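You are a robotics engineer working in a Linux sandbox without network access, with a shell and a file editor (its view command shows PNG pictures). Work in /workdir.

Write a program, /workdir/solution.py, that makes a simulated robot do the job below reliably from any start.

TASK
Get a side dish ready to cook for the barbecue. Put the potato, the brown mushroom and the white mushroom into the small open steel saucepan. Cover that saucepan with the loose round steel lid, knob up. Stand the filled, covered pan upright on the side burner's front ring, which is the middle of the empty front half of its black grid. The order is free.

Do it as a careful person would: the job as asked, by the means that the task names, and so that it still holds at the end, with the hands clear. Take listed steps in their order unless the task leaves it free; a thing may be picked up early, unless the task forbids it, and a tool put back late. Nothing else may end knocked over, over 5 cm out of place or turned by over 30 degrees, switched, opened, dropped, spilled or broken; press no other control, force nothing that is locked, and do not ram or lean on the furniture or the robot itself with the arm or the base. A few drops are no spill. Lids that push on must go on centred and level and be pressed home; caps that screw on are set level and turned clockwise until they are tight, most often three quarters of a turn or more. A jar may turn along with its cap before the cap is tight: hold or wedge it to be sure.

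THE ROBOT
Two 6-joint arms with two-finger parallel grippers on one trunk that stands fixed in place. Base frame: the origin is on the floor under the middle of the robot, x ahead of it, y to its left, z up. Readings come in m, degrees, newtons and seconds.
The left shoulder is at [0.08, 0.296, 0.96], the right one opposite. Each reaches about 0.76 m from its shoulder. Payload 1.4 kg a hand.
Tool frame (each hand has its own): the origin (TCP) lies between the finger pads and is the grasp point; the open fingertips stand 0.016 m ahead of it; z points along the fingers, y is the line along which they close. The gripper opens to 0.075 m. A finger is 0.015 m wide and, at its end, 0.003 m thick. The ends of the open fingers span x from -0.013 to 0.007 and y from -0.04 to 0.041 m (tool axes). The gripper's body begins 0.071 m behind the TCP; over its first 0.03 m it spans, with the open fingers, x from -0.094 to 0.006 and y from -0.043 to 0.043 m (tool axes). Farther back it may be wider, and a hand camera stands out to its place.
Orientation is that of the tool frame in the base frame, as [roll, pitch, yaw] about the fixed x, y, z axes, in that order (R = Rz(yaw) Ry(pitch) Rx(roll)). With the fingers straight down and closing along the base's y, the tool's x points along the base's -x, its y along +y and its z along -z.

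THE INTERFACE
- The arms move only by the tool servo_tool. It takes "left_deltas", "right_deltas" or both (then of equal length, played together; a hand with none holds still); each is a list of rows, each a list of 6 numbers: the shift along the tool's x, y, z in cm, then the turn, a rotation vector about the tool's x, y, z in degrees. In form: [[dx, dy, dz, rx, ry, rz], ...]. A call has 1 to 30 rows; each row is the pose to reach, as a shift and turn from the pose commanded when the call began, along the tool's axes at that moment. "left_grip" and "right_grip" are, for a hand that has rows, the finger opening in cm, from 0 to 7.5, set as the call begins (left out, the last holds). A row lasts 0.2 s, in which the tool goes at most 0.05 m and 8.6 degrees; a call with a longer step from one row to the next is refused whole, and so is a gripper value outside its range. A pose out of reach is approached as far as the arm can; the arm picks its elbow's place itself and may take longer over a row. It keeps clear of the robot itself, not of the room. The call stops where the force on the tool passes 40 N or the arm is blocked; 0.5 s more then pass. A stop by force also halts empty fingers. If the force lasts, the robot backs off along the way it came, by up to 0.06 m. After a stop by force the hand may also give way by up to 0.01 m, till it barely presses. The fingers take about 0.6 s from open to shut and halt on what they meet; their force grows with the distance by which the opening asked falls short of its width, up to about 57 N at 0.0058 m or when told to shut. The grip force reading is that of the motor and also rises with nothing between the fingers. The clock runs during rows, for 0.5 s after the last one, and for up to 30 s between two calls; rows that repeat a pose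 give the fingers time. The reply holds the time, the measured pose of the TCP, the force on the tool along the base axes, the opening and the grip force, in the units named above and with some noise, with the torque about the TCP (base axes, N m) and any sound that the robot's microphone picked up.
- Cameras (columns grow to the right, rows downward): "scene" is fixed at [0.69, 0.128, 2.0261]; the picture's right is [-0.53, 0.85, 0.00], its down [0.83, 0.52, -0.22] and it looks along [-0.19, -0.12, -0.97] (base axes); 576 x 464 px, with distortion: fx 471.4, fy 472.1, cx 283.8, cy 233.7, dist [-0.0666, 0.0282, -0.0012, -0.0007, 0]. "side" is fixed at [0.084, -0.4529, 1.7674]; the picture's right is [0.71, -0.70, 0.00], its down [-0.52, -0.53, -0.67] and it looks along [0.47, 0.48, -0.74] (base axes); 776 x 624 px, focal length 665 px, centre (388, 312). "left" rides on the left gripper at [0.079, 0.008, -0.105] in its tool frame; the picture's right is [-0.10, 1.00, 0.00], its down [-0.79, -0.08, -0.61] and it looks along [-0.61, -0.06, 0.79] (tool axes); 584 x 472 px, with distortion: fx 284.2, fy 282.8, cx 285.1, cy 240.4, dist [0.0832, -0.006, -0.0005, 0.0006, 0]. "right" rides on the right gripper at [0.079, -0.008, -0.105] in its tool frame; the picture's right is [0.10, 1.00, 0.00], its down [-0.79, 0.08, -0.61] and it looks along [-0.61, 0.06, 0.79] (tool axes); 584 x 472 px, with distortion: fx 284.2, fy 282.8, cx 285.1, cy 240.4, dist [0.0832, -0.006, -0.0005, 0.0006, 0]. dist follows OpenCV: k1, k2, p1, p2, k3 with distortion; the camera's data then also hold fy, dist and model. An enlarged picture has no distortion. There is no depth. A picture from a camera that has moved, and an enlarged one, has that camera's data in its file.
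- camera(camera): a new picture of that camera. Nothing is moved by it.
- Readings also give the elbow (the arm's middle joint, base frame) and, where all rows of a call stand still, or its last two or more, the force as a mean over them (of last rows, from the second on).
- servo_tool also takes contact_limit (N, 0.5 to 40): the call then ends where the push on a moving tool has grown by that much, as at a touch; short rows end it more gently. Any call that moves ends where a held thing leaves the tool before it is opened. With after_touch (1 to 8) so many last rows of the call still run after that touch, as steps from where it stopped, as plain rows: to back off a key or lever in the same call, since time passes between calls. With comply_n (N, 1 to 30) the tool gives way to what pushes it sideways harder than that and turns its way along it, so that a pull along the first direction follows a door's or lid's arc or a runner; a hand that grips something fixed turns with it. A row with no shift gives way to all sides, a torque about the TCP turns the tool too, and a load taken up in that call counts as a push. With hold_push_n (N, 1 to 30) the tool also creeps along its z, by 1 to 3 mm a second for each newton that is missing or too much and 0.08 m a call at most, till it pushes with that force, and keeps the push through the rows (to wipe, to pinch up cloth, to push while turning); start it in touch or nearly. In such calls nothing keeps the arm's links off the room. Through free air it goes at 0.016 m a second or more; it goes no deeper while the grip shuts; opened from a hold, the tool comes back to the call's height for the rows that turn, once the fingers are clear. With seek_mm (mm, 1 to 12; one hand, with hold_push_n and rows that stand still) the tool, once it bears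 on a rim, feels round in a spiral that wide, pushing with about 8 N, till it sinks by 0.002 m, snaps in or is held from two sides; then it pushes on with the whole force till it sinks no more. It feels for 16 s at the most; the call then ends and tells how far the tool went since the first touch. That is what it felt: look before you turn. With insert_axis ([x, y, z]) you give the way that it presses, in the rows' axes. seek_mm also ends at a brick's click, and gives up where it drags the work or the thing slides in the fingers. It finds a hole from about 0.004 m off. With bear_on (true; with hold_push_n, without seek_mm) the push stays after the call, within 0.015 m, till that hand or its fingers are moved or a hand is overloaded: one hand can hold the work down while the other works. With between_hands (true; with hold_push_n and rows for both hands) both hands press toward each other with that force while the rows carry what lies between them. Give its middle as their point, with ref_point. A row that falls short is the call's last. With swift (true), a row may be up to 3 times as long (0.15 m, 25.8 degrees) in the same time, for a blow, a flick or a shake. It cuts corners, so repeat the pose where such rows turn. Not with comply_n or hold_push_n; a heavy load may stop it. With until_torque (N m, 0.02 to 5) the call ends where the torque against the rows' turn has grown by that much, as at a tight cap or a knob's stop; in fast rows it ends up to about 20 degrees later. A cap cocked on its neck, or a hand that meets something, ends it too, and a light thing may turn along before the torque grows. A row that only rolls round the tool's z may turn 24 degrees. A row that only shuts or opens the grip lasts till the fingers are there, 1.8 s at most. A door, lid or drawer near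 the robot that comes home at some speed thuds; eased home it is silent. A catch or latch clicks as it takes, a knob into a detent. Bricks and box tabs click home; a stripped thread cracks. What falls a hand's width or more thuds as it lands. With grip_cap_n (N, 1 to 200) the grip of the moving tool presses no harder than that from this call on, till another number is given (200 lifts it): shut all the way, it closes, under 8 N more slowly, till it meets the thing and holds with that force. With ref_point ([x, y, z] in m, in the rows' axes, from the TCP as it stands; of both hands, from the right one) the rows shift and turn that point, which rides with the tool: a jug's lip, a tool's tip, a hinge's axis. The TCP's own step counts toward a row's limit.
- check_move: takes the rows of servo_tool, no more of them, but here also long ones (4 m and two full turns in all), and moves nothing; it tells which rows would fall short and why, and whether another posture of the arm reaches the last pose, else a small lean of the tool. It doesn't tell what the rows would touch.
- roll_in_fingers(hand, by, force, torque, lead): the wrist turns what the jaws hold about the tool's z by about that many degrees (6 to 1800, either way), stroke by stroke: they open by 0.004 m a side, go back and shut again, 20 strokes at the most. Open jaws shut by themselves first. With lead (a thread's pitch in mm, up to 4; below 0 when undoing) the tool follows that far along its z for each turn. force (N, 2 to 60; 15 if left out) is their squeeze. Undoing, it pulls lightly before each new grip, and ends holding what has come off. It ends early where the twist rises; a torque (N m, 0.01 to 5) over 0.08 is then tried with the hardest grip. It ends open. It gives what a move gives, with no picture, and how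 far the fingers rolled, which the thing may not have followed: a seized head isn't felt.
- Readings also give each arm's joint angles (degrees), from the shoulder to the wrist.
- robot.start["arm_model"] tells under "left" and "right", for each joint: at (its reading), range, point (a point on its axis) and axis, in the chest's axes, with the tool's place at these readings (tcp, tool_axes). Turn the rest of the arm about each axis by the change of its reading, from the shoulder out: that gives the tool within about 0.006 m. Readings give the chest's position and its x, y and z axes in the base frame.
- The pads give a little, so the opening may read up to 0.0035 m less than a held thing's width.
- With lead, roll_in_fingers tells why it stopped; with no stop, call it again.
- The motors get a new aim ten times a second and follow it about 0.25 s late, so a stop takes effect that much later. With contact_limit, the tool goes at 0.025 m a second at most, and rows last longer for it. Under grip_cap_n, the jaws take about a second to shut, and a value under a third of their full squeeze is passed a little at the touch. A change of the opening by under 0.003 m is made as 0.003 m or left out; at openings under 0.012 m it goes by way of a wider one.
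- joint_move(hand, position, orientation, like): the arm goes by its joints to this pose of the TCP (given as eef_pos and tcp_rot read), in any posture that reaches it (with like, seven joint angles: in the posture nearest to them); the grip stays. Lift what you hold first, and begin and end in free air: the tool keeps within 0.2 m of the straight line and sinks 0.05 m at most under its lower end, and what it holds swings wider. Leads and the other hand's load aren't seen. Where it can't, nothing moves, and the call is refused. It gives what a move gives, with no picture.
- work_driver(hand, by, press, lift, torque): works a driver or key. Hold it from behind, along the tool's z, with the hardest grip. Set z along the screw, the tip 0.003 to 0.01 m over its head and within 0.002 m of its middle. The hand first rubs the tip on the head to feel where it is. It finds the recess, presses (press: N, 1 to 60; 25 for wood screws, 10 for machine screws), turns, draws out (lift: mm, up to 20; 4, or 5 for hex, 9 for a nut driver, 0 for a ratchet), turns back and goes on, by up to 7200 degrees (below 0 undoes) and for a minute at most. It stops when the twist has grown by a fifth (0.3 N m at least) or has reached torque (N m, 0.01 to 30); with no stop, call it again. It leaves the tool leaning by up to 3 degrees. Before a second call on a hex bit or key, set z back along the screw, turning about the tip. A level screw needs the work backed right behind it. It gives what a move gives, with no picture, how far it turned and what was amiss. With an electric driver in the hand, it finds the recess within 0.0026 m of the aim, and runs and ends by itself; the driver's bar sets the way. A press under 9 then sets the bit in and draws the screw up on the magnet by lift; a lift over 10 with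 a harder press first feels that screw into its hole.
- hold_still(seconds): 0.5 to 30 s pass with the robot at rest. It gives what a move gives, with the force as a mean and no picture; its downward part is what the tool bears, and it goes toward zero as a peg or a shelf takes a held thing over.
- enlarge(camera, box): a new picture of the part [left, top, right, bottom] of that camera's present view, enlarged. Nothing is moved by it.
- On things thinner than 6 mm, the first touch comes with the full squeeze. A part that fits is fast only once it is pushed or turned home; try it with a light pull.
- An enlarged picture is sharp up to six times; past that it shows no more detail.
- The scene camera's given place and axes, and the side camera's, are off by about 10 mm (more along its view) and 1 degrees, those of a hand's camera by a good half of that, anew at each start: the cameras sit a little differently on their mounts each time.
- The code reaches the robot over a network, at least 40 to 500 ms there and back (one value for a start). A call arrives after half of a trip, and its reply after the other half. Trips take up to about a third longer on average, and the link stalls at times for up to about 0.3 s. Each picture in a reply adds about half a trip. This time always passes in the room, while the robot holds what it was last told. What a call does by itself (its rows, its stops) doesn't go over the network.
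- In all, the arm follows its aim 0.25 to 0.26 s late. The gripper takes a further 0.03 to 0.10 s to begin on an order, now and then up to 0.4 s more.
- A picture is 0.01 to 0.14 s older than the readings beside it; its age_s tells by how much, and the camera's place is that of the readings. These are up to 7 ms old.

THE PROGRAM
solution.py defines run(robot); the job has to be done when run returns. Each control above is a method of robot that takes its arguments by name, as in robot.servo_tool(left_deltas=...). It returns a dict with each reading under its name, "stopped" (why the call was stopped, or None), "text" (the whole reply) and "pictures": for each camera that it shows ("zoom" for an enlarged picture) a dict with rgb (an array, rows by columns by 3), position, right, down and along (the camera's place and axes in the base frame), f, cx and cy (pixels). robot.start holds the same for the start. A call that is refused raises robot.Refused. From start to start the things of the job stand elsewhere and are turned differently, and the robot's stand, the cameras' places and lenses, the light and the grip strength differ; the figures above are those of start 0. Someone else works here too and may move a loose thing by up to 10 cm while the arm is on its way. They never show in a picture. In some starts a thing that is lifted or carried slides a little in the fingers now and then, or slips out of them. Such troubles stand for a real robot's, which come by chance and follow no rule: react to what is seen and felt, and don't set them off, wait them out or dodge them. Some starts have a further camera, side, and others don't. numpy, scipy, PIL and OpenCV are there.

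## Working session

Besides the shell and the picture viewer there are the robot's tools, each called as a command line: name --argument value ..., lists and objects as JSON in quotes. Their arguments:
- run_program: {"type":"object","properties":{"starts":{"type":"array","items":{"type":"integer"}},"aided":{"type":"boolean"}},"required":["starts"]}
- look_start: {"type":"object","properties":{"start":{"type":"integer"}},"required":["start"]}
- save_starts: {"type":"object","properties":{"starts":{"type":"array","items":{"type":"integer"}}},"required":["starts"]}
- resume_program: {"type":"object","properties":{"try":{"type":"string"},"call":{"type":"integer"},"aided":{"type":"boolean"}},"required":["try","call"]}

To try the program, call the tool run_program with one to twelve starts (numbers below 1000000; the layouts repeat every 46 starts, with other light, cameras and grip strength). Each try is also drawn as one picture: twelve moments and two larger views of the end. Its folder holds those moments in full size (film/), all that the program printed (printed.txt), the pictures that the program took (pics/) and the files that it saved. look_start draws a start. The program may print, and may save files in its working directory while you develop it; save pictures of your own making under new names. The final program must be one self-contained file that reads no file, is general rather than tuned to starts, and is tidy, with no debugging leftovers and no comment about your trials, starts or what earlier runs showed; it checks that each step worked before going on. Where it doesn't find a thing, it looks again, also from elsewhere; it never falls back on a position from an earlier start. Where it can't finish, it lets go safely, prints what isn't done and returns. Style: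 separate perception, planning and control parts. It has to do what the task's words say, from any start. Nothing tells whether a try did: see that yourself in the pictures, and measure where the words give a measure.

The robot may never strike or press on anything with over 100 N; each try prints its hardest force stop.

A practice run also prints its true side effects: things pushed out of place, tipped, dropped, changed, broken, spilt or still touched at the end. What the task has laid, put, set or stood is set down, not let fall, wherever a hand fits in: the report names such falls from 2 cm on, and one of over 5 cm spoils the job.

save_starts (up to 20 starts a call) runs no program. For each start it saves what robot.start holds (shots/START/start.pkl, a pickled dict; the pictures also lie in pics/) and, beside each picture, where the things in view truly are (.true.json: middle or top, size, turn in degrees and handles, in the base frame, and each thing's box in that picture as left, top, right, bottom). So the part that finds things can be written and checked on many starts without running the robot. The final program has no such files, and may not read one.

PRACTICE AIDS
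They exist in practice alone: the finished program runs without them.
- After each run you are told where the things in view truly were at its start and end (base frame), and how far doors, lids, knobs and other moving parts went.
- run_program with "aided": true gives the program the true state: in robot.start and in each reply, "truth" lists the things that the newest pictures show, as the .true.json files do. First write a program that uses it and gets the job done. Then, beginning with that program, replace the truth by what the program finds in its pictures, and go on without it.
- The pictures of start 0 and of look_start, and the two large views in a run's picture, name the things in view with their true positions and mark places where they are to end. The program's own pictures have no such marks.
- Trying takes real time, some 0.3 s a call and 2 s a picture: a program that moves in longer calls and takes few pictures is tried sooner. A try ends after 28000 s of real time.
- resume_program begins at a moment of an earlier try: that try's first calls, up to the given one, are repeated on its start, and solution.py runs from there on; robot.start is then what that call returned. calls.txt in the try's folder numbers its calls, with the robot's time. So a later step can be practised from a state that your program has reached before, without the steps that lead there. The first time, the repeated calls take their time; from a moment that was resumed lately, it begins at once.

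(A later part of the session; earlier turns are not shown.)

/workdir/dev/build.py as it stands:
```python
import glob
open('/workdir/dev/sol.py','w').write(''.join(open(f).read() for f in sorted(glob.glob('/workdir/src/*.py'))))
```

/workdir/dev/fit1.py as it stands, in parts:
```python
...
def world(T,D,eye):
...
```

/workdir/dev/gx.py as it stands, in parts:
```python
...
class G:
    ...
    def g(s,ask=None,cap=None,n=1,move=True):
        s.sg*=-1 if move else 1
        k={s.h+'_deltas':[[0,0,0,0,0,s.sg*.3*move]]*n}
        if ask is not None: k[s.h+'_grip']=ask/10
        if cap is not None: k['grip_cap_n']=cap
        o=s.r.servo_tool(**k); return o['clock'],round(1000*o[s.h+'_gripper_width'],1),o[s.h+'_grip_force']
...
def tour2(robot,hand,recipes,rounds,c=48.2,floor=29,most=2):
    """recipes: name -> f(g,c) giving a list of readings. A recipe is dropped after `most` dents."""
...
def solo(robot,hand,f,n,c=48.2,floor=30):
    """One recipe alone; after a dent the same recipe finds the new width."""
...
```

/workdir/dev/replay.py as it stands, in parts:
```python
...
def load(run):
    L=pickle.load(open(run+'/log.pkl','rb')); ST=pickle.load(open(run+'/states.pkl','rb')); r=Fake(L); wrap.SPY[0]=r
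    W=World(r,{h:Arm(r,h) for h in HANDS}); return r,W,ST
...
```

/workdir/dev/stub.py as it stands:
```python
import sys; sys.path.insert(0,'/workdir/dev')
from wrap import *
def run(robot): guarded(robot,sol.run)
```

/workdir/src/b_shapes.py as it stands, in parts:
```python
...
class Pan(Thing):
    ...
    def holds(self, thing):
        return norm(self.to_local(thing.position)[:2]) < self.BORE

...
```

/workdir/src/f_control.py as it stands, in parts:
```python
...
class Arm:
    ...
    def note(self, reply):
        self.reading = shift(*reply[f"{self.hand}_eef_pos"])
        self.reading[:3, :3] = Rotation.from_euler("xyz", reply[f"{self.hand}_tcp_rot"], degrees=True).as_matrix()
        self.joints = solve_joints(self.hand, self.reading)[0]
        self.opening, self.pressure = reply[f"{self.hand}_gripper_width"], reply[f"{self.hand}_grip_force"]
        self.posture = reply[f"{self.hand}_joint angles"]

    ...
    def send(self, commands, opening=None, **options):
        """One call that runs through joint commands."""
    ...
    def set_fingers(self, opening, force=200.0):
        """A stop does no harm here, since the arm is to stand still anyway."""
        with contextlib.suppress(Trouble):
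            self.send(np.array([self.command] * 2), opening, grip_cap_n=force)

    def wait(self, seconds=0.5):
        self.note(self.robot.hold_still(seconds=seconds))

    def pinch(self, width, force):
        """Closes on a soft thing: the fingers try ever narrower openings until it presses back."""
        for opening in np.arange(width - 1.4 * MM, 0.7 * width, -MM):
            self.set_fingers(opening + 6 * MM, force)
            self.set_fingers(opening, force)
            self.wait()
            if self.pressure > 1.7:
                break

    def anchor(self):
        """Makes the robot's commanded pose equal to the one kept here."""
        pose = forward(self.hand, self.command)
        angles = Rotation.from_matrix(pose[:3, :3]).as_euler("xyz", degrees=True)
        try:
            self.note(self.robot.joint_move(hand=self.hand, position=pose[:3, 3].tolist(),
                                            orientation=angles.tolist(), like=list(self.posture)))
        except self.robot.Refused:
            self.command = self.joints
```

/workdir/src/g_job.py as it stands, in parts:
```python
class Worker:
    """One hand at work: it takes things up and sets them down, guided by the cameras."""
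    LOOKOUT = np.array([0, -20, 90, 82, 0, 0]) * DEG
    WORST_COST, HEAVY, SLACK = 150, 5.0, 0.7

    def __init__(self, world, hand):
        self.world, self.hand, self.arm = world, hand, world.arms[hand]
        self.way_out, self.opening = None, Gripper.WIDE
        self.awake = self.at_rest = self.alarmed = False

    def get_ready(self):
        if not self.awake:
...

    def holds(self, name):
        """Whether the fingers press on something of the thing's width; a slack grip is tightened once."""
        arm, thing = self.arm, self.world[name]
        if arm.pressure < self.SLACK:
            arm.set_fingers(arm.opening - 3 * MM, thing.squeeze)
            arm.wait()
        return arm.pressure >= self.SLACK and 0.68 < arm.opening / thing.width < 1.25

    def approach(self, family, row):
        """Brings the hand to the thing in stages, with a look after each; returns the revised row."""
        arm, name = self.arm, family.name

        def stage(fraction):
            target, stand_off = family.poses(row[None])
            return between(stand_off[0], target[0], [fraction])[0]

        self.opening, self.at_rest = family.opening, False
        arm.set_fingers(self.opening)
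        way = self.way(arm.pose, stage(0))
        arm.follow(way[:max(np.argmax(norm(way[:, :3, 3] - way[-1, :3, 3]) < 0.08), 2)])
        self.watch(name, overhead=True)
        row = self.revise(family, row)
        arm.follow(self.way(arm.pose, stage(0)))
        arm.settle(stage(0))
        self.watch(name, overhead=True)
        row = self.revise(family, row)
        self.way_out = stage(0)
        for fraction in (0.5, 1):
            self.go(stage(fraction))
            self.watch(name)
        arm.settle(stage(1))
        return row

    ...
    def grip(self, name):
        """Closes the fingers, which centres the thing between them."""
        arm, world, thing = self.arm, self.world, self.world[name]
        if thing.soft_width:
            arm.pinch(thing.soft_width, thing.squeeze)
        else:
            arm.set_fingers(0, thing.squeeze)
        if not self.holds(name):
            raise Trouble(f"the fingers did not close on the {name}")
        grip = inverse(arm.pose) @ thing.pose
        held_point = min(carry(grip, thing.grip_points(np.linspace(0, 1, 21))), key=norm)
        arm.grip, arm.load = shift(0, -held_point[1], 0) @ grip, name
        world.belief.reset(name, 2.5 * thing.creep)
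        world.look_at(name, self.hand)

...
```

resume_program --try "016_start1" --call 63 --aided true

```text
start 1: the program ran to its end; ended at 941 s after 640 calls; force stops 0; side effects: mushroom broken; mushroom is still touched; picture: runs/045_start1/film.png
truly, at the start (base frame, m): mushroom middle [0.578, 0.038, 0.942], turned -90.0 degrees; small saucepan middle [0.453, -0.022, 0.986], turned 148.0 degrees; mushroom middle [0.646, -0.005, 0.942], turned -90.0 degrees; potato middle [0.464, -0.236, 0.946], turned 5.0 degrees; small saucepan lid middle [0.529, -0.397, 0.939], turned -68.0 degrees; front ring top [0.783, 0.187, 0.948], turned -122.0 degrees; side burner igniter button middle [0.651, 0.299, 0.828], slid to -0.0 (shut 0.0, open 0.005); rear ring knob middle [0.606, 0.253, 0.766], turned to 0.0 degrees (shut 0.0, open 180.0)
truly, at the end (base frame, m): mushroom middle [0.577, 0.034, 0.942], turned -93.0 degrees; small saucepan middle [0.453, -0.022, 0.986], turned 148.0 degrees; mushroom middle [0.646, -0.005, 0.942], turned -90.0 degrees; potato middle [0.529, -0.09, 0.95], turned 14.0 degrees; small saucepan lid middle [0.529, -0.397, 0.939], turned -68.0 degrees; front ring top [0.783, 0.187, 0.948], turned -122.0 degrees; rear ring knob middle [0.606, 0.253, 0.766], turned to 0.0 degrees (shut 0.0, open 180.0); side burner igniter button middle [0.651, 0.299, 0.828], slid to -0.0 (shut 0.0, open 0.005); pan support middle [0.937, 0.103, 0.911], turned -122.0 degrees; front ring knob middle [0.671, 0.359, 0.761], turned to 0.0 degrees (shut 0.0, open 180.0); side burner drip tray middle [0.795, 0.191, 0.65], slid to 0.0 (shut 0.0, open 0.36)
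truly, parts that move: side burner igniter button slides from 0 (shut) to 5 (open) mm: -0 at the start, -0 to -0 on the way, -0 at the end; rear ring knob turns from 0 (shut) to 180 (open) degrees: 0 at the start, 0 to 0 on the way, 0 at the end; front ring knob turns from 0 (shut) to 180 (open) degrees: 0 at the start, 0 to 0 on the way, 0 at the end; side burner drip tray slides from 0 (shut) to 360 (open) mm: 0 at the start, 0 to 0 on the way, 0 at the end
dent at 10 48.2>44.2 [[(49.3, 0.1), (46.1, 4.3), (46.1, 4.1)], [(49.1, 0.5), (46.8, 0.0), (46.8, 0.0)]]
dent at 128 44.2>39.8 [[(45.4, 0.0), (42.7, 2.0), (42.7, 1.5)], [(45.7, 0.0), (42.8, 1.1), (42.8, 0.6)]]
2 / 160 F [0.  1.3 1.7 2.1 2.6 3.1 5.3] max 5.5
```

```bash
cd /workdir && python3 -c "
import pickle
L=pickle.load(open('runs/045_start1/solo.pkl','rb'))
for k in list(range(0,16))+list(range(122,136)):
    c,lost,A=L[k]; print(k,'c%.1f'%c,lost,' '.join('T%.1f %.1f/%.1f'%(y[0]-x[0],y[1],y[2]) for x,y in zip(A,A[1:])))
import collections
print(collections.Counter(round((A[2][1]-A[1][1])*4)/4 for c,l,A in L))
print(collections.Counter(round((A[2][0]-A[1][0]),1) for c,l,A in L))
"
```

```text
0 c48.2 0 T1.3 50.0/0.0 T1.6 47.3/2.6 T1.0 47.3/2.1
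1 c48.2 0 T1.2 49.3/0.0 T1.1 46.3/4.0 T1.1 46.3/3.9
2 c48.2 0 T1.2 49.3/0.0 T1.6 46.4/4.1 T1.0 46.4/3.7
3 c48.2 0 T1.3 49.3/0.1 T1.3 47.0/3.2 T1.0 47.0/2.6
4 c48.2 0 T1.3 49.9/0.1 T1.0 47.3/1.5 T1.1 47.3/2.3
5 c48.2 0 T1.0 49.3/0.0 T1.6 47.0/2.8 T1.1 47.0/3.1
6 c48.2 0 T1.4 49.0/0.7 T1.0 45.9/5.5 T1.1 45.9/4.6
7 c48.2 0 T1.1 49.0/0.5 T1.2 45.9/4.8 T1.1 45.9/5.0
8 c48.2 0 T1.2 49.9/0.0 T1.6 47.3/2.6 T1.2 47.3/2.2
9 c48.2 0 T1.2 49.3/0.1 T1.2 46.1/4.3 T1.0 46.1/4.1
10 c48.2 0 T1.1 49.1/0.5 T1.8 46.8/0.0 T1.0 46.8/0.0
11 c48.2 1 T1.2 47.9/0.0 T1.6 44.8/0.1 T1.1 44.8/0.1
12 c48.2 2 T1.2 47.9/0.1 T1.1 44.8/0.1 T1.1 44.8/0.0
13 c48.2 3 T1.2 46.8/0.1 T1.5 43.7/1.0 T1.1 43.7/1.0
14 c44.2 0 T1.3 44.8/0.1 T1.1 42.3/2.4 T1.1 42.3/2.2
15 c44.2 0 T1.2 45.4/0.1 T1.1 42.7/2.1 T1.0 42.7/1.5
122 c44.2 0 T1.1 45.5/0.0 T1.6 42.8/1.5 T1.0 42.8/1.7
123 c44.2 0 T1.1 44.8/0.0 T1.1 42.3/1.9 T1.1 42.3/2.4
124 c44.2 0 T1.2 45.4/0.0 T1.0 42.7/1.9 T1.0 42.7/1.4
125 c44.2 0 T1.3 45.5/0.1 T1.6 42.8/2.1 T1.0 42.8/1.4
126 c44.2 0 T1.2 44.8/0.1 T1.6 42.3/3.1 T1.0 42.3/1.9
127 c44.2 0 T1.0 45.4/0.0 T1.6 42.7/2.0 T1.1 42.7/1.5
128 c44.2 0 T1.1 45.7/0.0 T1.5 42.8/1.1 T1.1 42.8/0.6
129 c44.2 1 T1.3 43.9/0.2 T1.2 41.6/0.0 T1.0 41.6/0.1
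130 c44.2 2 T1.3 43.6/0.0 T1.0 40.5/0.1 T1.2 40.5/0.0
131 c44.2 3 T1.2 41.6/0.0 T1.6 38.9/2.1 T1.1 38.9/1.9
132 c39.8 0 T1.2 40.9/0.1 T1.6 38.3/2.6 T1.1 38.3/2.8
133 c39.8 0 T1.0 41.2/0.1 T1.1 38.7/2.1 T1.0 38.7/2.3
134 c39.8 0 T1.2 40.7/0.1 T1.3 38.2/3.0 T1.0 38.3/2.8
135 c39.8 0 T1.4 40.3/0.0 T1.3 38.0/3.6 T1.1 38.0/3.7
Counter({-2.75: 63, -2.5: 56, -3.0: 22, -2.25: 18, -3.25: 1})
Counter({1.6: 48, 1.1: 34, 1.5: 28, 1.3: 18, 1.2: 16, 1.0: 10, 1.7: 3, 1.4: 2, 1.8: 1})
```

```bash
cd /workdir && cat runs/020_start1/solution.py | cut -c1-200; for r in 012_start0 013_start2 013_start6 013_start13 016_start23 016_start1; do python3 - <<EOF
import pickle,numpy as np
L=pickle.load(open('runs/$r/log.pkl','rb'))
T=[]
for a,b in zip(L,L[1:]):
    if b[0]=='servo_tool' and 'clock' in a[2] and not b[2]['stopped'] and 'left_grip' not in b[1] and 'right_grip' not in b[1]:
        n=len(b[1].get('left_deltas') or b[1].get('right_deltas')); 
        if n==3: T.append(b[2]['clock']-a[2]['clock']-.2*n-.5)
print('$r',np.percentile(T,[0,25,50]).round(2))
EOF
done
cat > solution.py <<'EOF'
import sys; sys.path.insert(0,'/workdir/dev')
from gx import *
def run(robot):
    op=lambda g,w:g.g(w,200,1,False)
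    tour2(robot,'right',{
      'pos1.2':lambda g,c:[op(g,c+6),g.g(c-1.2,200,1,False),g.g(move=False)],
      'pos2':lambda g,c:[op(g,c+5),g.g(c-2,200,1,False),g.g(move=False)],
      'cap2':lambda g,c:[op(g,c+8),g.g(0,2,1,False),g.g(move=False)],
      'cap1b':lambda g,c:[op(g,c+5),g.g(c-1.2,1,1,False),g.g(move=False)]},50,most=3)
EOF
```

```text
def run(robot):
    def g(ask,cap,n=2):
        o=robot.servo_tool(left_deltas=[[0]*6]*n,left_grip=ask,grip_cap_n=cap); return '%.1f/%.1f'%(1000*o['left_gripper_width'],o['left_grip_force'])
    def h():
        o=robot.hold_still(seconds=.5); return '%.1f/%.1f'%(1000*o['left_gripper_width'],o['left_grip_force'])
    for cap in (1,2):
        for wide in (7.1,7.1,7.1,6.5,6,5.6,5.4,5.3,5.2,5.1):
            g(wide,200); print(cap,wide,g(0,cap),h(),h())
012_start0 [-0.   0.1  0.1]
013_start2 [0.4 0.4 0.4]
013_start6 [0.1 0.1 0.1]
013_start13 [0.3 0.3 0.3]
016_start23 [0.1 0.2 0.2]
016_start1 [0.3 0.3 0.4]
```

resume_program --try "012_start0" --call 71 --aided true

```text
start 0: the program ran to its end; ended at 742 s after 627 calls; force stops 0; side effects: mushroom broken; mushroom is still touched; picture: runs/046_start0/film.png
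truly, at the start (base frame, m): mushroom middle [0.488, 0.047, 0.942], turned -45.0 degrees; small saucepan middle [0.441, -0.084, 0.986], turned -167.0 degrees; mushroom middle [0.566, 0.065, 0.942], turned -45.0 degrees; potato middle [0.557, -0.204, 0.946], turned -45.0 degrees; small saucepan lid middle [0.663, -0.38, 0.939], turned -9.0 degrees; front ring top [0.528, 0.297, 0.948], turned -77.0 degrees; side burner igniter button middle [0.355, 0.283, 0.828], slid to -0.0 (shut 0.0, open 0.005); rear ring knob middle [0.355, 0.219, 0.766], turned to 0.0 degrees (shut 0.0, open 180.0); front ring knob middle [0.327, 0.34, 0.761], turned to 0.0 degrees (shut 0.0, open 180.0); side burner drip tray middle [0.533, 0.309, 0.65], slid to 0.0 (shut 0.0, open 0.36); pan support middle [0.696, 0.346, 0.911], turned -77.0 degrees
truly, at the end (base frame, m): mushroom middle [0.488, 0.047, 0.942], turned -43.0 degrees; small saucepan middle [0.442, -0.084, 0.986], turned -167.0 degrees; mushroom middle [0.566, 0.065, 0.942], turned -45.0 degrees; potato middle [0.551, -0.078, 0.95], turned 49.0 degrees; small saucepan lid middle [0.663, -0.38, 0.939], turned -9.0 degrees; front ring top [0.528, 0.297, 0.948], turned -77.0 degrees; rear ring knob middle [0.355, 0.219, 0.766], turned to 0.0 degrees (shut 0.0, open 180.0); side burner igniter button middle [0.355, 0.283, 0.828], slid to -0.0 (shut 0.0, open 0.005); front ring knob middle [0.327, 0.34, 0.761], turned to 0.0 degrees (shut 0.0, open 180.0); pan support middle [0.696, 0.346, 0.911], turned -77.0 degrees; side burner drip tray middle [0.533, 0.309, 0.65], slid to 0.0 (shut 0.0, open 0.36)
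truly, parts that move: side burner igniter button slides from 0 (shut) to 5 (open) mm: -0 at the start, -0 to -0 on the way, -0 at the end; rear ring knob turns from 0 (shut) to 180 (open) degrees: 0 at the start, 0 to 0 on the way, 0 at the end; front ring knob turns from 0 (shut) to 180 (open) degrees: 0 at the start, 0 to 0 on the way, 0 at the end; side burner drip tray slides from 0 (shut) to 360 (open) mm: 0 at the start, 0 to 0 on the way, 0 at the end
dent cap2 round 2 48.2>42.9 [(1.2, 46.7, 11.6), (1.3, 43.3, 5.7)]
dent pos2 round 22 42.9>39.4 [(1.2, 41.1, 0.1), (0.7, 41.1, 0.0)]
dent pos2 round 32 39.4>37.3 [(1.1, 33.3, 15.9), (0.8, 37.6, 0.2)]
dent pos2 round 34 37.3>33.8 [(0.8, 35.5, 0.0), (0.8, 35.5, 0.1)]
pos1.2 0 / 50 F [0.1 1.8 5.4 6.4 6.8] max 6.8
pos2 3 / 35 F [0.  2.9 3.9 6.3 7.2] max 15.9
cap2 1 / 50 F [1.3 1.9 3.8 4.6 5.7] max 12.0
cap1b 0 / 50 F [0.1 1.3 2.8 3.8 4.6] max 7.2
```

```bash
cd /workdir && cat >> dev/gx.py <<'EOF'
def stairs(robot,hand,n,c=48.2,floor=30,step=2.15,enough=1.2):
    import numpy as np
    g=G(robot,hand); R=np.random.default_rng(1); log=[]; dents=0
    for k in range(n):
        A=[g.g(c+R.uniform(2.5,5.5),200,1,False)]
        while A[-1][2]<enough and A[-1][1]>c-12: A.append(g.g(A[-1][1]-step,200,1,False))
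        b=A[-1]; new=b[1]+b[2]/2.2; log.append((c,A))
        if new<c-1.5:
            dents+=1; print('dent at',k,'%.1f>%.1f'%(c,new),[[x[1:] for x in l[1]] for l in log[-2:]],flush=True); c=new
        if c<floor: break
    F=[l[1][-1][2] for l in log]; S=[l[1][-1][1]-l[1][-2][1]+step for l in log if len(l[1])>1]
    print(dents,'/',len(log),'F',np.percentile(F,[0,10,25,50,75,90,100]).round(1),'w-ask',np.percentile(S,[0,10,50,90,100]).round(1),'c by tenths',[round(np.median([l[1][-1][1]+l[1][-1][2]/2.2 for l in log[i*len(log)//10:(i+1)*len(log)//10+1]]),1) for i in range(10)])
    pickle.dump(log,open('stairs.pkl','wb'))
EOF
cat > solution.py <<'EOF'
import sys; sys.path.insert(0,'/workdir/dev')
from gx import *
def run(robot): stairs(robot,'left',250)
EOF
```

```text
(no output)
```

resume_program --try "016_start1" --call 63 --aided true

```text
start 1: the program ran to its end; ended at 263 s after 74 calls; force stops 0; side effects: mushroom broken; mushroom is still touched; picture: runs/047_start1/film.png
truly, at the start (base frame, m): mushroom middle [0.578, 0.038, 0.942], turned -90.0 degrees; small saucepan middle [0.453, -0.022, 0.986], turned 148.0 degrees; mushroom middle [0.646, -0.005, 0.942], turned -90.0 degrees; potato middle [0.464, -0.236, 0.946], turned 5.0 degrees; small saucepan lid middle [0.529, -0.397, 0.939], turned -68.0 degrees; front ring top [0.783, 0.187, 0.948], turned -122.0 degrees; side burner igniter button middle [0.651, 0.299, 0.828], slid to -0.0 (shut 0.0, open 0.005); rear ring knob middle [0.606, 0.253, 0.766], turned to 0.0 degrees (shut 0.0, open 180.0)
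truly, at the end (base frame, m): mushroom middle [0.579, 0.036, 0.942], turned -92.0 degrees; small saucepan middle [0.453, -0.022, 0.986], turned 148.0 degrees; mushroom middle [0.646, -0.005, 0.942], turned -90.0 degrees; potato middle [0.529, -0.09, 0.95], turned 14.0 degrees; small saucepan lid middle [0.529, -0.397, 0.939], turned -68.0 degrees; front ring top [0.783, 0.187, 0.948], turned -122.0 degrees; rear ring knob middle [0.606, 0.253, 0.766], turned to 0.0 degrees (shut 0.0, open 180.0); side burner igniter button middle [0.651, 0.299, 0.828], slid to -0.0 (shut 0.0, open 0.005); pan support middle [0.937, 0.103, 0.911], turned -122.0 degrees; front ring knob middle [0.671, 0.359, 0.761], turned to 0.0 degrees (shut 0.0, open 180.0); side burner drip tray middle [0.795, 0.191, 0.65], slid to 0.0 (shut 0.0, open 0.36)
truly, parts that move: side burner igniter button slides from 0 (shut) to 5 (open) mm: -0 at the start, -0 to -0 on the way, -0 at the end; rear ring knob turns from 0 (shut) to 180 (open) degrees: 0 at the start, 0 to 0 on the way, 0 at the end; front ring knob turns from 0 (shut) to 180 (open) degrees: 0 at the start, 0 to 0 on the way, 0 at the end; side burner drip tray slides from 0 (shut) to 360 (open) mm: 0 at the start, 0 to 0 on the way, 0 at the end
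dent at 1 48.2>38.7 [[(52.0, 0.0), (49.1, 0.3), (45.9, 5.4)], [(53.8, 0.0), (50.9, 0.0), (48.2, 1.0), (46.3, 0.2), (43.2, 0.4), (40.7, 0.3), (38.0, 1.6)]]
dent at 5 38.7>35.9 [[(42.5, 0.0), (39.4, 0.0), (37.1, 4.1)], [(42.1, 0.0), (39.1, 0.4), (37.3, 0.1), (34.7, 2.6)]]
dent at 9 35.9>32.3 [[(40.5, 0.2), (37.4, 0.2), (34.9, 2.1)], [(38.9, 0.0), (35.8, 0.2), (33.8, 0.1), (31.3, 2.2)]]
dent at 19 32.3>30.6 [[(35.6, 0.0), (32.6, 0.1), (30.4, 4.8)], [(35.5, 0.0), (32.6, 0.0), (29.5, 2.5)]]
dent at 21 30.6>26.3 [[(35.1, 0.0), (32.0, 0.0), (29.2, 0.9), (23.4, 33.9)], [(34.0, 0.0), (31.0, 0.0), (28.1, 0.0), (25.4, 1.9)]]
5 / 22 F [ 1.3  1.6  2.2  2.8  4.6  7.4 33.9] w-ask [-3.7 -0.9 -0.5 -0.1 -0.1] c by tenths [np.float64(39.2), np.float64(39.0), np.float64(36.0), np.float64(35.9), np.float64(32.3), np.float64(32.3), np.float64(32.3), np.float64(32.4), np.float64(32.4), np.float64(30.6)]
```

```bash
cd /workdir && cat >> dev/gx.py <<'EOF'
def search(robot,hand,n,c=48.2,floor=36,step=2.2,enough=1.5,gain=1.0):
    import numpy as np
    g=G(robot,hand); R=np.random.default_rng(1); log=[]; dents=0; pre=[]
    for k in range(n):
        free=c+R.uniform(0,1.2); A=[]
        while free>c-12:
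            p=free+3-gain
            A+=[g.g(p+4.5,200,1,False),g.g(p,200,1,False)]; pre.append(A[-1][1]-c)
            A.append(g.g(A[-1][1]-step,200,1,False))
            if A[-1][2]>enough: break
            free=min(free,A[-1][1]) if A[-1][1]<A[-2][1]-1 else free
        b=A[-1]; new=b[1]+b[2]/2.2; log.append((c,A))
        if new<c-1.5:
            dents+=1; print('dent at',k,'%.1f>%.1f'%(c,new),[[x[1:] for x in l[1][:9]] for l in log[-2:]],flush=True); c=new
        if c<floor: break
    F=[l[1][-1][2] for l in log]; S=[l[1][-1][1]-l[1][-2][1]+step for l in log]
    print(dents,'/',len(log),'steps',len(pre),'F',np.percentile(F,[0,10,25,50,75,90,100]).round(1),'w-ask',np.percentile(S,[0,10,50,90,100]).round(1),'pre',np.percentile(pre,[0,5,50,100]).round(1),'c',np.round([np.median([l[1][-1][1]+l[1][-1][2]/2.2 for l in log[i*len(log)//5:(i+1)*len(log)//5+1]]) for i in range(5)],1))
    pickle.dump(log,open('search.pkl','wb'))
EOF
cat > solution.py <<'EOF'
import sys; sys.path.insert(0,'/workdir/dev')
from gx import *
def run(robot): search(robot,'left',200)
EOF
```

```text
(no output)
```

resume_program --try "016_start1" --call 63 --aided true

```text
start 1: the program ran to its end; ended at 1713 s after 1224 calls; force stops 0; side effects: mushroom is still touched; picture: runs/048_start1/film.png
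truly, at the start (base frame, m): mushroom middle [0.578, 0.038, 0.942], turned -90.0 degrees; small saucepan middle [0.453, -0.022, 0.986], turned 148.0 degrees; mushroom middle [0.646, -0.005, 0.942], turned -90.0 degrees; potato middle [0.464, -0.236, 0.946], turned 5.0 degrees; small saucepan lid middle [0.529, -0.397, 0.939], turned -68.0 degrees; front ring top [0.783, 0.187, 0.948], turned -122.0 degrees; side burner igniter button middle [0.651, 0.299, 0.828], slid to -0.0 (shut 0.0, open 0.005); rear ring knob middle [0.606, 0.253, 0.766], turned to 0.0 degrees (shut 0.0, open 180.0)
truly, at the end (base frame, m): mushroom middle [0.577, 0.035, 0.942], turned -94.0 degrees; small saucepan middle [0.453, -0.022, 0.986], turned 148.0 degrees; mushroom middle [0.646, -0.005, 0.942], turned -90.0 degrees; potato middle [0.529, -0.09, 0.95], turned 14.0 degrees; small saucepan lid middle [0.529, -0.397, 0.939], turned -68.0 degrees; front ring top [0.783, 0.187, 0.948], turned -122.0 degrees; rear ring knob middle [0.606, 0.253, 0.766], turned to 0.0 degrees (shut 0.0, open 180.0); side burner igniter button middle [0.651, 0.299, 0.828], slid to -0.0 (shut 0.0, open 0.005); pan support middle [0.937, 0.103, 0.911], turned -122.0 degrees; front ring knob middle [0.671, 0.359, 0.761], turned to 0.0 degrees (shut 0.0, open 180.0); side burner drip tray middle [0.795, 0.191, 0.65], slid to 0.0 (shut 0.0, open 0.36)
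truly, parts that move: side burner igniter button slides from 0 (shut) to 5 (open) mm: -0 at the start, -0 to -0 on the way, -0 at the end; rear ring knob turns from 0 (shut) to 180 (open) degrees: 0 at the start, 0 to 0 on the way, 0 at the end; front ring knob turns from 0 (shut) to 180 (open) degrees: 0 at the start, 0 to 0 on the way, 0 at the end; side burner drip tray slides from 0 (shut) to 360 (open) mm: 0 at the start, 0 to 0 on the way, 0 at the end
0 / 200 steps 408 F [1.6 1.7 1.8 2.  2.3 2.6 3.1] w-ask [-0.7 -0.5 -0.5 -0.3 -0.1] pre [0.9 1.5 2.2 3.5] c [48.4 48.3 48.3 48.2 48.2]
```

```bash
cd /workdir
cat src/b_shapes.py
```

```text
# ----------------------------------------------------------------------------------------------
# Shapes: the outline that a camera sees, and the distance that a hand must keep
# ----------------------------------------------------------------------------------------------

COUNTER = 0.92
ANY_EDGE, BROWN_INSIDE, DARK_INSIDE, BRIGHT_INSIDE, SHADOW_OUTSIDE = range(5)


def edge(points, tangents, outward, eye, cue):
    """Outline rows: a point, its outward normal across the line of sight, and the kind of edge."""
    normals = unit(np.cross(tangents, points - eye))
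    normals *= np.where(np.sum(normals * outward, axis=-1) < 0, -1, 1)[:, None]
    return np.column_stack([points, normals, np.full(len(points), cue)])


def spokes(count, start=0.0, end=2 * np.pi):
    angles = start + (np.arange(count) + 0.5) / count * (end - start)
    return np.column_stack([np.cos(angles), np.sin(angles), np.zeros(count)])


def ring_points(radius, height, count):
    return radius * spokes(count) + height * UP


def line_points(corners, spacing):
    """Evenly spaced points along a broken line."""
    corners = np.asarray(corners, float)
    along = np.concatenate([[0], np.cumsum(norm(np.diff(corners, axis=0)))])
    stops = np.linspace(0, along[-1], int(np.ceil(along[-1] / spacing)) + 1)
    return np.column_stack([np.interp(stops, along, corners[:, k]) for k in range(3)])


def ring_edge(radius, height, eye, count, cue=ANY_EDGE, facing=0.0, half_arc=np.pi):
    """A level circle about the z axis, or an arc of it that is centred `facing` from the eye's side."""
    middle = np.arctan2(eye[1], eye[0]) + facing
    rays = spokes(count, middle - half_arc, middle + half_arc)
    return edge(radius * rays + height * UP, np.cross(UP, rays), rays, eye, cue)


def line_edge(start, end, outward, eye, count, cue=ANY_EDGE):
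    start, end = np.asarray(start, float), np.asarray(end, float)
    points = start + (np.arange(count)[:, None] + 0.5) / count * (end - start)
    return edge(points, end - start, outward, eye, cue)


def tube_edge(start, end, half_width, half_height, eye, count):
    """Both flanks of a tube with an oval section."""
    rows = line_edge(start, end, UP, eye, count)
    scale = np.array([half_height, half_width, half_height])
    flank = np.zeros_like(rows)
    flank[:, :3] = scale * unit(scale * rows[:, 3:6])
    return np.vstack([rows + flank, rows * [1, 1, 1, -1, -1, -1, 1] - flank])


def convex_edge(surface, eye, count, cue):
    """The silhouette of a convex body that is given by dense surface points."""
    sight = unit(surface.mean(axis=0) - eye)
    across = unit(np.cross(sight, [0.3, 0.5, 0.1] + UP))
    rays = spokes(count)[:, :2] @ np.array([across, np.cross(sight, across)])
    flat = (surface - eye) / ((surface - eye) @ sight)[:, None]
    return edge(surface[np.argmax(flat @ rays.T, axis=0)], np.cross(sight, rays), rays, eye, cue)


def sphere_points(count):
    height = 1 - (2 * np.arange(count) + 1) / count
    angle = np.arange(count) * np.pi * (3 - np.sqrt(5))
    radius = np.sqrt(1 - height ** 2)
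    return np.column_stack([radius * np.cos(angle), radius * np.sin(angle), height])


def box_distance(*excess):
    """Distance to a box or a cylinder, from how far a point lies beyond each pair of its faces."""
    outside = np.sqrt(sum(np.maximum(e, 0) ** 2 for e in excess))
    return outside + np.minimum(functools.reduce(np.maximum, excess), 0)


def segment_distance(points, start, end):
    along = np.clip((points - start) @ (end - start) / np.sum((end - start) ** 2), 0, 1)
    return norm(points - start - along[..., None] * (end - start))


class Thing:
    """A rigid thing. Subclasses give, in its own frame, local_outline, local_distance and a hull."""
    rest_height = outline_height = 0.0
    stays_level, soft_width = False, None
    weight_point = np.zeros(3)
    headings = (0.0,)
    unrest, creep, roughness = spread(4, 1, 1, 3), spread(1, 1, 1.5, 1.5), 1.0 * MM

    def __init__(self, name, pose=None):
        self.name, self.pose = name, pose

    def at(self, pose):
        other = copy.copy(self)
        other.pose = pose
        return other

    def resting(self, x, y, yaw=0.0, floor=COUNTER):
        return self.at(shift(x, y, floor + self.rest_height) @ turn("z", yaw))

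    @property
    def position(self):
        return self.pose[:3, 3]

    @property
    def spot(self):
        """The point at which to look."""
        return self.position

    @property
    def extent(self):
        return norm(self.hull).max()

    def to_local(self, points):
        return (points - self.position) @ self.pose[:3, :3]

    def distance(self, points):
        return self.local_distance(self.to_local(points))

    def tumbled(self):
        """The shape to expect once the thing may have rolled."""
        return self

    def shows_in(self, picture):
        """Whether a picture has the thing's colour at its place."""
        return True

    def overlaps(self, other):
        return norm((self.position - other.position)[:2]) < 0.8 * (self.footprint + other.footprint)


class Vegetable(Thing):
    """A rounded body about its middle; a squareness over 2 makes it boxier than an ellipsoid."""
    unrest, creep = spread(8, 4, 10, 12), Thing.creep * [1, 0.25, 1, 1, 1, 1]

    def __init__(self, name, brown):
        super().__init__(name)
        self.brown = brown
        self.surface = self.surface_points(2500)
        self.hull = np.vstack([self.surface_points(70), ring_points(0.008, -self.rest_height, 4)])
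        self.width, self.footprint = 2 * self.radii[1], self.radii[1]

    def shows_in(self, picture):
        brightness, brownness = picture.tint(carry(self.pose, self.hull / 2))
        return brownness > 0.25 if self.brown else abs(brownness) < 0.25 and brightness > -0.15

    def overlaps(self, other):
        inside = isinstance(other, Pan) and norm((self.position - other.position)[:2]) < Pan.BORE - 0.018
        return super().overlaps(other) and not inside

    def grip_points(self, along):
        return (2 * along[:, None] - 1) * [self.radii[0] - self.radii[1], 0, 0]

    def grip_cost(self, tools):
        """Fingers that close on a slant make a round body roll in them."""
        return (tools[:, 2, 1] / 0.45) ** 2 + (tools[:, 0, 3] / 0.025) ** 2

    def gauge(self, scaled):
        length, girth = np.abs(scaled[..., 0]), norm(scaled[..., 1:])
        return (length ** self.squareness + girth ** self.squareness) ** (1 / self.squareness) + 1e-9

    def surface_points(self, count):
        rays = sphere_points(count)
        return rays / self.gauge(rays)[:, None] * self.radii

    def local_outline(self, eye):
        return convex_edge(self.surface, eye, 48, BROWN_INSIDE if self.brown else ANY_EDGE)

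    def local_distance(self, points):
        scaled = points / self.radii
        gauge, girth = self.gauge(scaled), norm(scaled[..., 1:]) + 1e-9
        lengthwise = (np.abs(scaled[..., 0]) / gauge) ** (self.squareness - 1) / self.radii[0]
        crosswise = (girth / gauge) ** (self.squareness - 1) * norm(scaled[..., 1:] / self.radii[1:]) / girth
        return (gauge - 1) / (np.hypot(lengthwise, crosswise) + 1e-9)


class Potato(Vegetable):
    radii, squareness, rest_height = np.array([45, 31.5, 26.5]) * MM, 2.6, 26.5 * MM
    weight, squeeze = 1.6, 20.0
    headings = np.arange(0, 180, 15) * DEG


class Mushroom(Vegetable):
    """The cap; the short stem under it only raises it."""
    radii, squareness, rest_height = np.array([24.7, 24.7, 18]) * MM, 2.0, 26 * MM
    weight, squeeze, soft_width = 0.3, 1.0, 2 * radii[1]

    def tumbled(self):
        return TumbledMushroom(self.name, self.brown).at(self.pose)


class TumbledMushroom(Mushroom):
    """A mushroom that lies in any way is roughly a ball."""
    radii, rest_height, roughness = np.full(3, 22.5 * MM), 22.5 * MM, 2.2 * MM


class Lid(Thing):
    """The lid: its origin is under its middle, level with the low lip on which it stands."""
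    RIM, LIP, DOME, KNOB, KNOB_HEIGHT, KNOB_THICKNESS = np.array([74, 3.5, 17, 14.2, 34.5, 9]) * MM
    hull = np.vstack([ring_points(RIM, 0, 36), ring_points(RIM / 2, 0, 8), [[0, 0, 0], [0, 0, 0.039]]])
    knob_surface = np.vstack([ring_points(r * MM, h * MM, 40) for r, h in ((14.2, 31), (14.2, 37), (12, 39), (7, 25))])
    dome_surface = np.vstack([ring_points(r * MM, (17 - 10.5 * (r / 74) ** 2) * MM, 120) for r in range(74, 0, -9)])
    width, footprint, stays_level, squeeze, weight = 2 * KNOB, RIM, True, 200.0, 1.8

    def grip_points(self, along):
        return np.tile(self.KNOB_HEIGHT * UP, (len(along), 1))

    def grip_cost(self, tools):
        return (tools[:, 2, 1] / 0.25) ** 2

    def overlaps(self, other):
        return super().overlaps(other) and self.position[2] < other.position[2] + Pan.HEIGHT / 2

    def local_outline(self, eye):
        knob = convex_edge(self.knob_surface, eye, 20, ANY_EDGE)
        knob = knob[knob[:, 2] > 0.028]
        near = ring_edge(self.RIM, self.LIP, eye, 28, SHADOW_OUTSIDE, half_arc=1.3)
        far = convex_edge(self.dome_surface, eye, 64, ANY_EDGE)
        far = far[(far[:, :2] @ unit(eye[:2]) < 0.02) | (far[:, 2] > 2.2 * self.LIP)]
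        return np.vstack([near, far, knob])

    def local_distance(self, points):
        radius, height = norm(points[..., :2]), points[..., 2]
        top = self.DOME - (self.DOME - 2 * self.LIP) * np.minimum(radius / self.RIM, 1) ** 2
        knob = box_distance(radius - self.KNOB, np.abs(height - self.KNOB_HEIGHT) - self.KNOB_THICKNESS / 2)
        return np.minimum(box_distance(radius - self.RIM, np.maximum(height - top, -height)), knob)


class Pan(Thing):
    """The saucepan: its origin is under the middle of its base and its handle runs along x.

    Once the lid is on it, the two count as one thing; the weight is that of the filled and covered pan.
    """
    RIM, WALL, BORE, HEIGHT, FLOOR = np.array([72, 69, 67, 86, 3]) * MM
    HANDLE = np.array([[69, 0, 68], [146, 0, 108], [258, 0, 128]]) * MM
    HANDLE_WIDTH, HANDLE_THICKNESS = 17 * MM, 8 * MM
    hull = np.vstack([ring_points(WALL, 0, 20), ring_points(RIM, HEIGHT, 20), line_points(HANDLE, 0.02)])
    width, stays_level, squeeze = HANDLE_WIDTH, True, 200.0
    weight, weight_point = 9.6, np.array([10, 0, 50]) * MM
    headings, outline_height, footprint = np.arange(0, 360, 4.5) * DEG, HEIGHT, RIM
    lid = None

    def grip_points(self, along):
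        return resampled(self.HANDLE, 0.5 + 0.4 * along)

    def grip_cost(self, tools):
        """The fingers should close on the handle's flat faces, near the pan."""
        lengthwise = unit(self.HANDLE[1] - self.HANDLE[0])
        askew = np.sum(np.square(tools[:, :3, 1] @ np.array([lengthwise, [0, 1, 0]]).T / [0.1, 0.25]), axis=1)
        return askew + ((tools[:, 0, 3] - 0.105) / 0.03) ** 2

    def top_outline(self, eye):
        if self.lid is None and eye[2] < self.HEIGHT + 0.05 * norm(eye[:2]):
            return ring_edge(self.WALL, self.HEIGHT, eye, 24, half_arc=1.1)
        if self.lid is None:
            return np.vstack([ring_edge(self.BORE, self.HEIGHT - MM, eye, 20, half_arc=1.0),
                              ring_edge(self.RIM, self.HEIGHT - MM, eye, 44, facing=np.pi, half_arc=np.pi - 1.0)])
        rows = self.lid.local_outline(self.lid.to_local(eye))
        return np.column_stack([carry(self.lid.pose, rows[:, :3]), rows[:, 3:6] @ self.lid.pose[:3, :3].T, rows[:, 6]])

    def local_outline(self, eye):
        root, bend, end = self.HANDLE
        section = 0.45 * self.HANDLE_WIDTH, 0.5 * self.HANDLE_THICKNESS
        rows = [self.top_outline(eye), tube_edge(0.8 * root + 0.2 * bend, bend, *section, eye, 8),
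                tube_edge(bend, end, *section, eye, 10), line_edge(end - [0, 0.007, 0], end + [0, 0.007, 0], end, eye, 4)]
        if norm(eye[:2]) > 0.6 * abs(eye[2]) + self.RIM:
            flank = np.arccos(self.WALL / norm(eye[:2]))
            rows.append(ring_edge(self.WALL - 3 * MM, 1.5 * MM, eye, 16, SHADOW_OUTSIDE, half_arc=0.7 * flank))
            for ray in spokes(2, -2 * flank, 2 * flank) @ turn("z", np.arctan2(eye[1], eye[0]))[:3, :3].T:
                rows.append(line_edge(self.WALL * ray + 0.012 * UP, self.WALL * ray + 0.075 * UP, ray, eye, 8))
        return np.vstack(rows)

    def overlaps(self, other):
        return other.overlaps(self)

    def holds(self, thing):
        return norm(self.to_local(thing.position)[:2]) < self.BORE

    def is_closed_by(self, lid):
        offset = lid.position - self.position - self.HEIGHT * UP
        return norm(offset[:2]) < 6.5 * MM and abs(offset[2]) < 15 * MM

    def local_distance(self, points):
        parts = [self.body_distance(norm(points[..., :2]), points[..., 2])]
        parts += [segment_distance(points, *self.HANDLE[k:k + 2]) - self.HANDLE_WIDTH / 2 for k in (0, 1)]
        return np.minimum.reduce(parts + ([self.lid.distance(points)] if self.lid else []))

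    def body_distance(self, radius, height):
        return box_distance(radius - self.RIM, height - self.HEIGHT)


class HollowPan(Pan):
    """The pan for a hand that goes into it; its wall counts as so thick that no part of the hand passes through."""

    def body_distance(self, radius, height):
        wall = box_distance(np.maximum(self.BORE - radius, radius - self.RIM - 0.014), height - self.HEIGHT)
        return np.minimum(wall, box_distance(radius - self.WALL, height - self.FLOOR))


class Burner(Thing):
    """The side burner in its counter: the origin is the middle of the grid's top and x runs to its back."""
    rest_height = 28 * MM
    CROSS_BARS = np.linspace(-0.28, 0.28, 13)
    LONG_BARS = np.array([-0.15, -0.075, 0.075, 0.15])
    BAR = 8 * MM
    FRONT_RING = np.array([-0.172, -0.008, 0.0])
    COUNTER_EDGE = -0.31
    extent = np.inf
    headings = np.arange(-60, 90, 2.5) * DEG

    @property
    def ring(self):
        return carry(self.pose, self.FRONT_RING[None])[0]

    spot = ring

    def from_edges(self, points):
        """How far points lie inside the free counter."""
        x, y, _ = np.moveaxis(self.to_local(points), -1, 0)
        return np.minimum(x - self.COUNTER_EDGE, -0.195 - y)

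    def floor_under(self, point):
        x, y, _ = self.to_local(point)
        return COUNTER + self.rest_height * (abs(x) < 0.286 and abs(y) < 0.156)

    def is_work_area(self, point):
        """Whether a point is over the free counter or the front half of the grid."""
        x, y, _ = self.to_local(point)
        return x > self.COUNTER_EDGE - 0.015 and (y < -0.2 or x < 0 and y < 0.3)

    def long_bar_edges(self, start, end, eye, count):
        return np.vstack([line_edge([start, y + side * self.BAR / 2, 0], [end, y + side * self.BAR / 2, 0],
                                    [0, side, 0], eye, count, BRIGHT_INSIDE)
                          for y in self.LONG_BARS for side in (-1, 1)])

    def local_outline(self, eye):
        """Both flanks of the bars of the grid's front half."""
        rows = [line_edge([x + side * self.BAR / 2, -0.15, 0], [x + side * self.BAR / 2, 0.15, 0], [side, 0, 0],
                          eye, 8, BRIGHT_INSIDE) for x in self.CROSS_BARS[:7] for side in (-1, 1)]
        return np.vstack(rows + [self.long_bar_edges(self.CROSS_BARS[0], 0, eye, 6)])

    def local_distance(self, points):
        """To the grid, its steel frame, the counter, the control panel, the rear half and the grill."""
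        x, y, z = np.moveaxis(points, -1, 0)
        return np.minimum.reduce([box_distance(-0.286 - x, np.abs(y) - 0.156, z),
                                  box_distance(-0.32 - x, np.abs(y) - 0.195, z + 0.02),
                                  box_distance(self.COUNTER_EDGE - x, z + self.rest_height),
                                  box_distance(-0.42 - x, np.abs(y) - 0.2, z + 0.085),
                                  box_distance(0.04 - x, -0.1 - y, z - 0.17),
                                  np.maximum(0.53 * (x + 0.35) - 0.85 * (y - 0.32), -0.5 - x)])


def clearance(points, obstacles, radii=0.0):
    """The smallest gap between each set of balls and the obstacles."""
    gaps = np.full(points.shape[:-1], 0.06)
    for thing in obstacles:
        near = norm(points - thing.position) < thing.extent + 0.06
        gaps[near] = np.minimum(gaps[near], thing.distance(points[near]))
    return (gaps - radii).min(axis=-1)


def make_things():
    things = [Burner("side burner"), Pan("saucepan"), Lid("lid"), Potato("potato", brown=True),
              Mushroom("brown mushroom", brown=True), Mushroom("white mushroom", brown=False)]
    return {thing.name: thing for thing in things}


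class Gripper:
    """The hand in its tool frame. A finger's y is counted outward from its inner face."""
    WIDE = 0.075
    FRONT_RIDGE = np.array([[6.5, 3, 16], [6.5, 7.9, -11], [6.5, 23.5, -48], [6.5, 23.5, -62]]) * MM
    BACK_RIDGE = np.array([[-2.5, 0, 16], [-18, 0.4, 0], [-37, 1.8, -20], [-55, 3.7, -35], [-73, 0, -45],
                           [-92, 0, -50], [-92, 0, -66]]) * MM
    CAMERA = np.array([86, 0, -114]) * MM

    @classmethod
    @functools.lru_cache()
    def finger_points(cls, opening):
        """Points along the edges of both fingers."""
        thickness = np.interp(-cls.BACK_RIDGE[:, 2], -cls.FRONT_RIDGE[:, 2], cls.FRONT_RIDGE[:, 1])
        outer_back = cls.BACK_RIDGE * [1, 0, 1] + thickness[:, None] * [0, 1, 0]
        pad = np.array([[6.5, 0, 16], [6.5, 0, 2], [6.5, 0, -12], [6.5, 0, -30], [-3, 0, 16], [-3, 0, 4],
                        [-3, 0, -8], [-11, 0, 7], [-17, 0, -2], [-15, 0, -16], [-28, 0, -12]]) * MM
        finger = np.vstack([line_points(cls.FRONT_RIDGE, 9 * MM), line_points(outer_back[:6], 16 * MM), pad])
        finger[:, 1] += opening / 2
        return np.vstack([finger, finger * [1, -1, 1]])

    @classmethod
    @functools.lru_cache()
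    def body_balls(cls):
        """Centres and radii of balls that outline the gripper's body, its camera and the wrist."""
        frame = np.array([[0, -39, -64], [0, 39, -64], [-86, 39, -64], [-86, -39, -64], [0, -39, -64]]) * MM
        parts = [(line_points(frame, 18 * MM), 9 * MM), (line_points(frame[:2] - 0.02 * UP, 20 * MM), 9 * MM),
                 (line_points([[0, 0, -0.116], cls.CAMERA], 15 * MM), 12 * MM), (cls.CAMERA[None], 22 * MM),
                 (line_points([[-0.044, 0, -0.11], [-0.044, 0, -0.19]], 30 * MM), 33 * MM)]
        return np.vstack([p for p, _ in parts]), np.concatenate([np.full(len(p), r) for p, r in parts])

    @classmethod
    def finger_outline(cls, opening, eye):
        rows = []
        for side in (-1, 1):
            front, back = ((ridge + [0, opening / 2, 0]) * [1, side, 1] for ridge in (cls.FRONT_RIDGE, cls.BACK_RIDGE))
            rows += [line_edge(front[k], front[k + 1], [0, side, 0], eye, 10, DARK_INSIDE) for k in (0, 1)]
            rows += [line_edge(back[k], back[k + 1], [0, -side, 0], eye, 5, DARK_INSIDE) for k in (0, 1, 2)]
            rows.append(line_edge(front[0], front[0] - [0, side * 2 * MM, 0], UP, eye, 3, DARK_INSIDE))
        return np.vstack(rows)

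    @classmethod
    def convex_parts(cls, opening):
        finger = np.vstack([cls.FRONT_RIDGE, cls.BACK_RIDGE, cls.FRONT_RIDGE * [1, 0, 1],
                            [[-0.092, 0.0235, -0.05], [-0.092, 0.0235, -0.066]]]) + [0, opening / 2, 0]
        body = np.array([[x, y, z] for x in (6, -92) for y in (-45, 45) for z in (-56, -85)]) * MM
        return [finger, finger * [1, -1, 1], body]


def arm_balls(hand, joints):
    """Centres (..., n, 3) and radii of balls that outline the forearm and the wrist."""
    frames = link_frames(hand, joints)
    parts = [carry(frames[2], np.linspace(0, 1, 6)[:, None] * UP * FOREARM[2] + [FOREARM[0], 0, 0]),
             carry(frames[4], np.array([[-0.055, 0, 0], [0, 0, 0]]))]
    centres = np.concatenate(parts, axis=-2)
    return centres, np.full(centres.shape[-2], 0.045)
```

```bash
cd /workdir && python3 - <<'EOF'
import re
p='src/f_control.py'; s=open(p).read()
a=s.index('    def wait(self'); b=s.index('    def anchor')
s=s[:a]+'''    def wait(self, seconds=0.5):
        self.note(self.robot.hold_still(seconds=seconds))

    def presses(self, force):
        """Whether the fingers press harder than that; a reading that is near it is taken thrice."""
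        readings = [self.pressure]
        while abs(readings[0] - force) < 0.7 and len(readings) < 3:
            self.wait()
            readings.append(self.pressure)
        return np.mean(readings) > force

    def pinch(self, width):
        """Closes lightly on a soft thing that is at most so wide, in tries that each end a little narrower.

        A fine order given in touch can squeeze hard, so each try opens first and ends with the smallest step.
        """
        free = width
        while free > 0.7 * width:
            self.set_fingers(free + 6.5 * MM)
            self.set_fingers(free + 2 * MM)
            self.set_fingers(self.opening - 2.2 * MM)
            if self.presses(1.5):
                break
            free = min(free - 0.2 * MM, self.opening)

'''+s[b:]
s=s.replace("self.send(np.array([self.command] * 2), opening, grip_cap_n=force)","self.send(self.command[None], opening, grip_cap_n=force)")
open(p,'w').write(s)
p='src/g_job.py'; s=open(p).read()
a=s.index('    def holds(self'); b=s.index('    def approach')
s=s[:a]+'''    def holds(self, name):
        """Whether the fingers press on something of the thing's width."""
        return 0.68 < self.arm.opening / self.world[name].width < 1.25 and self.arm.presses(self.SLACK)

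'''+s[b:]
s=s.replace("arm.pinch(thing.soft_width, thing.squeeze)","arm.pinch(thing.soft_width)").replace("150, 5.0, 0.7","150, 5.0, 0.45")
open(p,'w').write(s)
p='src/b_shapes.py'; s=open(p).read()
s=s.replace("weight, squeeze, soft_width = 0.3, 1.0, 2 * radii[1]","weight, soft_width = 0.3, 2 * radii[1]")
open(p,'w').write(s)
EOF
grep -n "squeeze" src/*.py; git -C /workdir status 2>/dev/null | head -1; python3 - <<'EOF'
import pickle,collections
for r in ('012_start0','013_start2','013_start6','013_start13','016_start13','016_start1'):
    L=pickle.load(open('/workdir/runs/%s/log.pkl'%r,'rb'))
    print(r,[(k.get('grip_cap_n'),round(o['clock']-L[i-1][2].get('clock',0),1) if 'clock' in L[i-1][2] else None,round(1000*o[h+'_gripper_width'],1),o[h+'_grip_force']) for i,(n,k,o) in enumerate(L) for h in('left','right') if k.get(h+'_grip')==0 and k['grip_cap_n']>5])
EOF
```

```text
src/b_shapes.py:181:    weight, squeeze = 1.6, 20.0
src/b_shapes.py:205:    width, footprint, stays_level, squeeze, weight = 2 * KNOB, RIM, True, 200.0, 1.8
src/b_shapes.py:240:    width, stays_level, squeeze = HANDLE_WIDTH, True, 200.0
src/f_control.py:105:        A fine order given in touch can squeeze hard, so each try opens first and ends with the smallest step.
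src/g_job.py:130:            arm.set_fingers(0, thing.squeeze)
012_start0 [(20.0, 2.0, 62.7, 16.1), (200.0, None, 26.5, 57.1), (200.0, None, 15.6, 57.0)]
013_start2 [(20.0, 1.9, 65.9, 20.5), (200.0, None, 26.6, 52.1), (200.0, None, 15.1, 52.2)]
013_start6 [(20.0, 1.9, 64.4, 16.5), (200.0, 1.3, 27.0, 54.8), (200.0, None, 15.7, 55.4)]
013_start13 [(20.0, 4.0, 63.6, 15.3), (200.0, 1.6, 28.0, 53.3), (200.0, None, 28.0, 52.6), (200.0, 1.6, 15.6, 52.8)]
016_start13 [(20.0, None, 64.2, 16.3), (200.0, None, 0.0, 41.1), (200.0, None, 0.0, 40.5), (200.0, 1.8, 27.4, 52.4), (200.0, None, 15.6, 53.2)]
016_start1 [(20.0, None, 60.7, 16.5), (200.0, None, 26.6, 54.5), (200.0, None, 15.1, 54.7)]
```

```bash
cd /workdir && python3 dev/build.py && cp dev/stub.py solution.py
```

```text
(no output)
```

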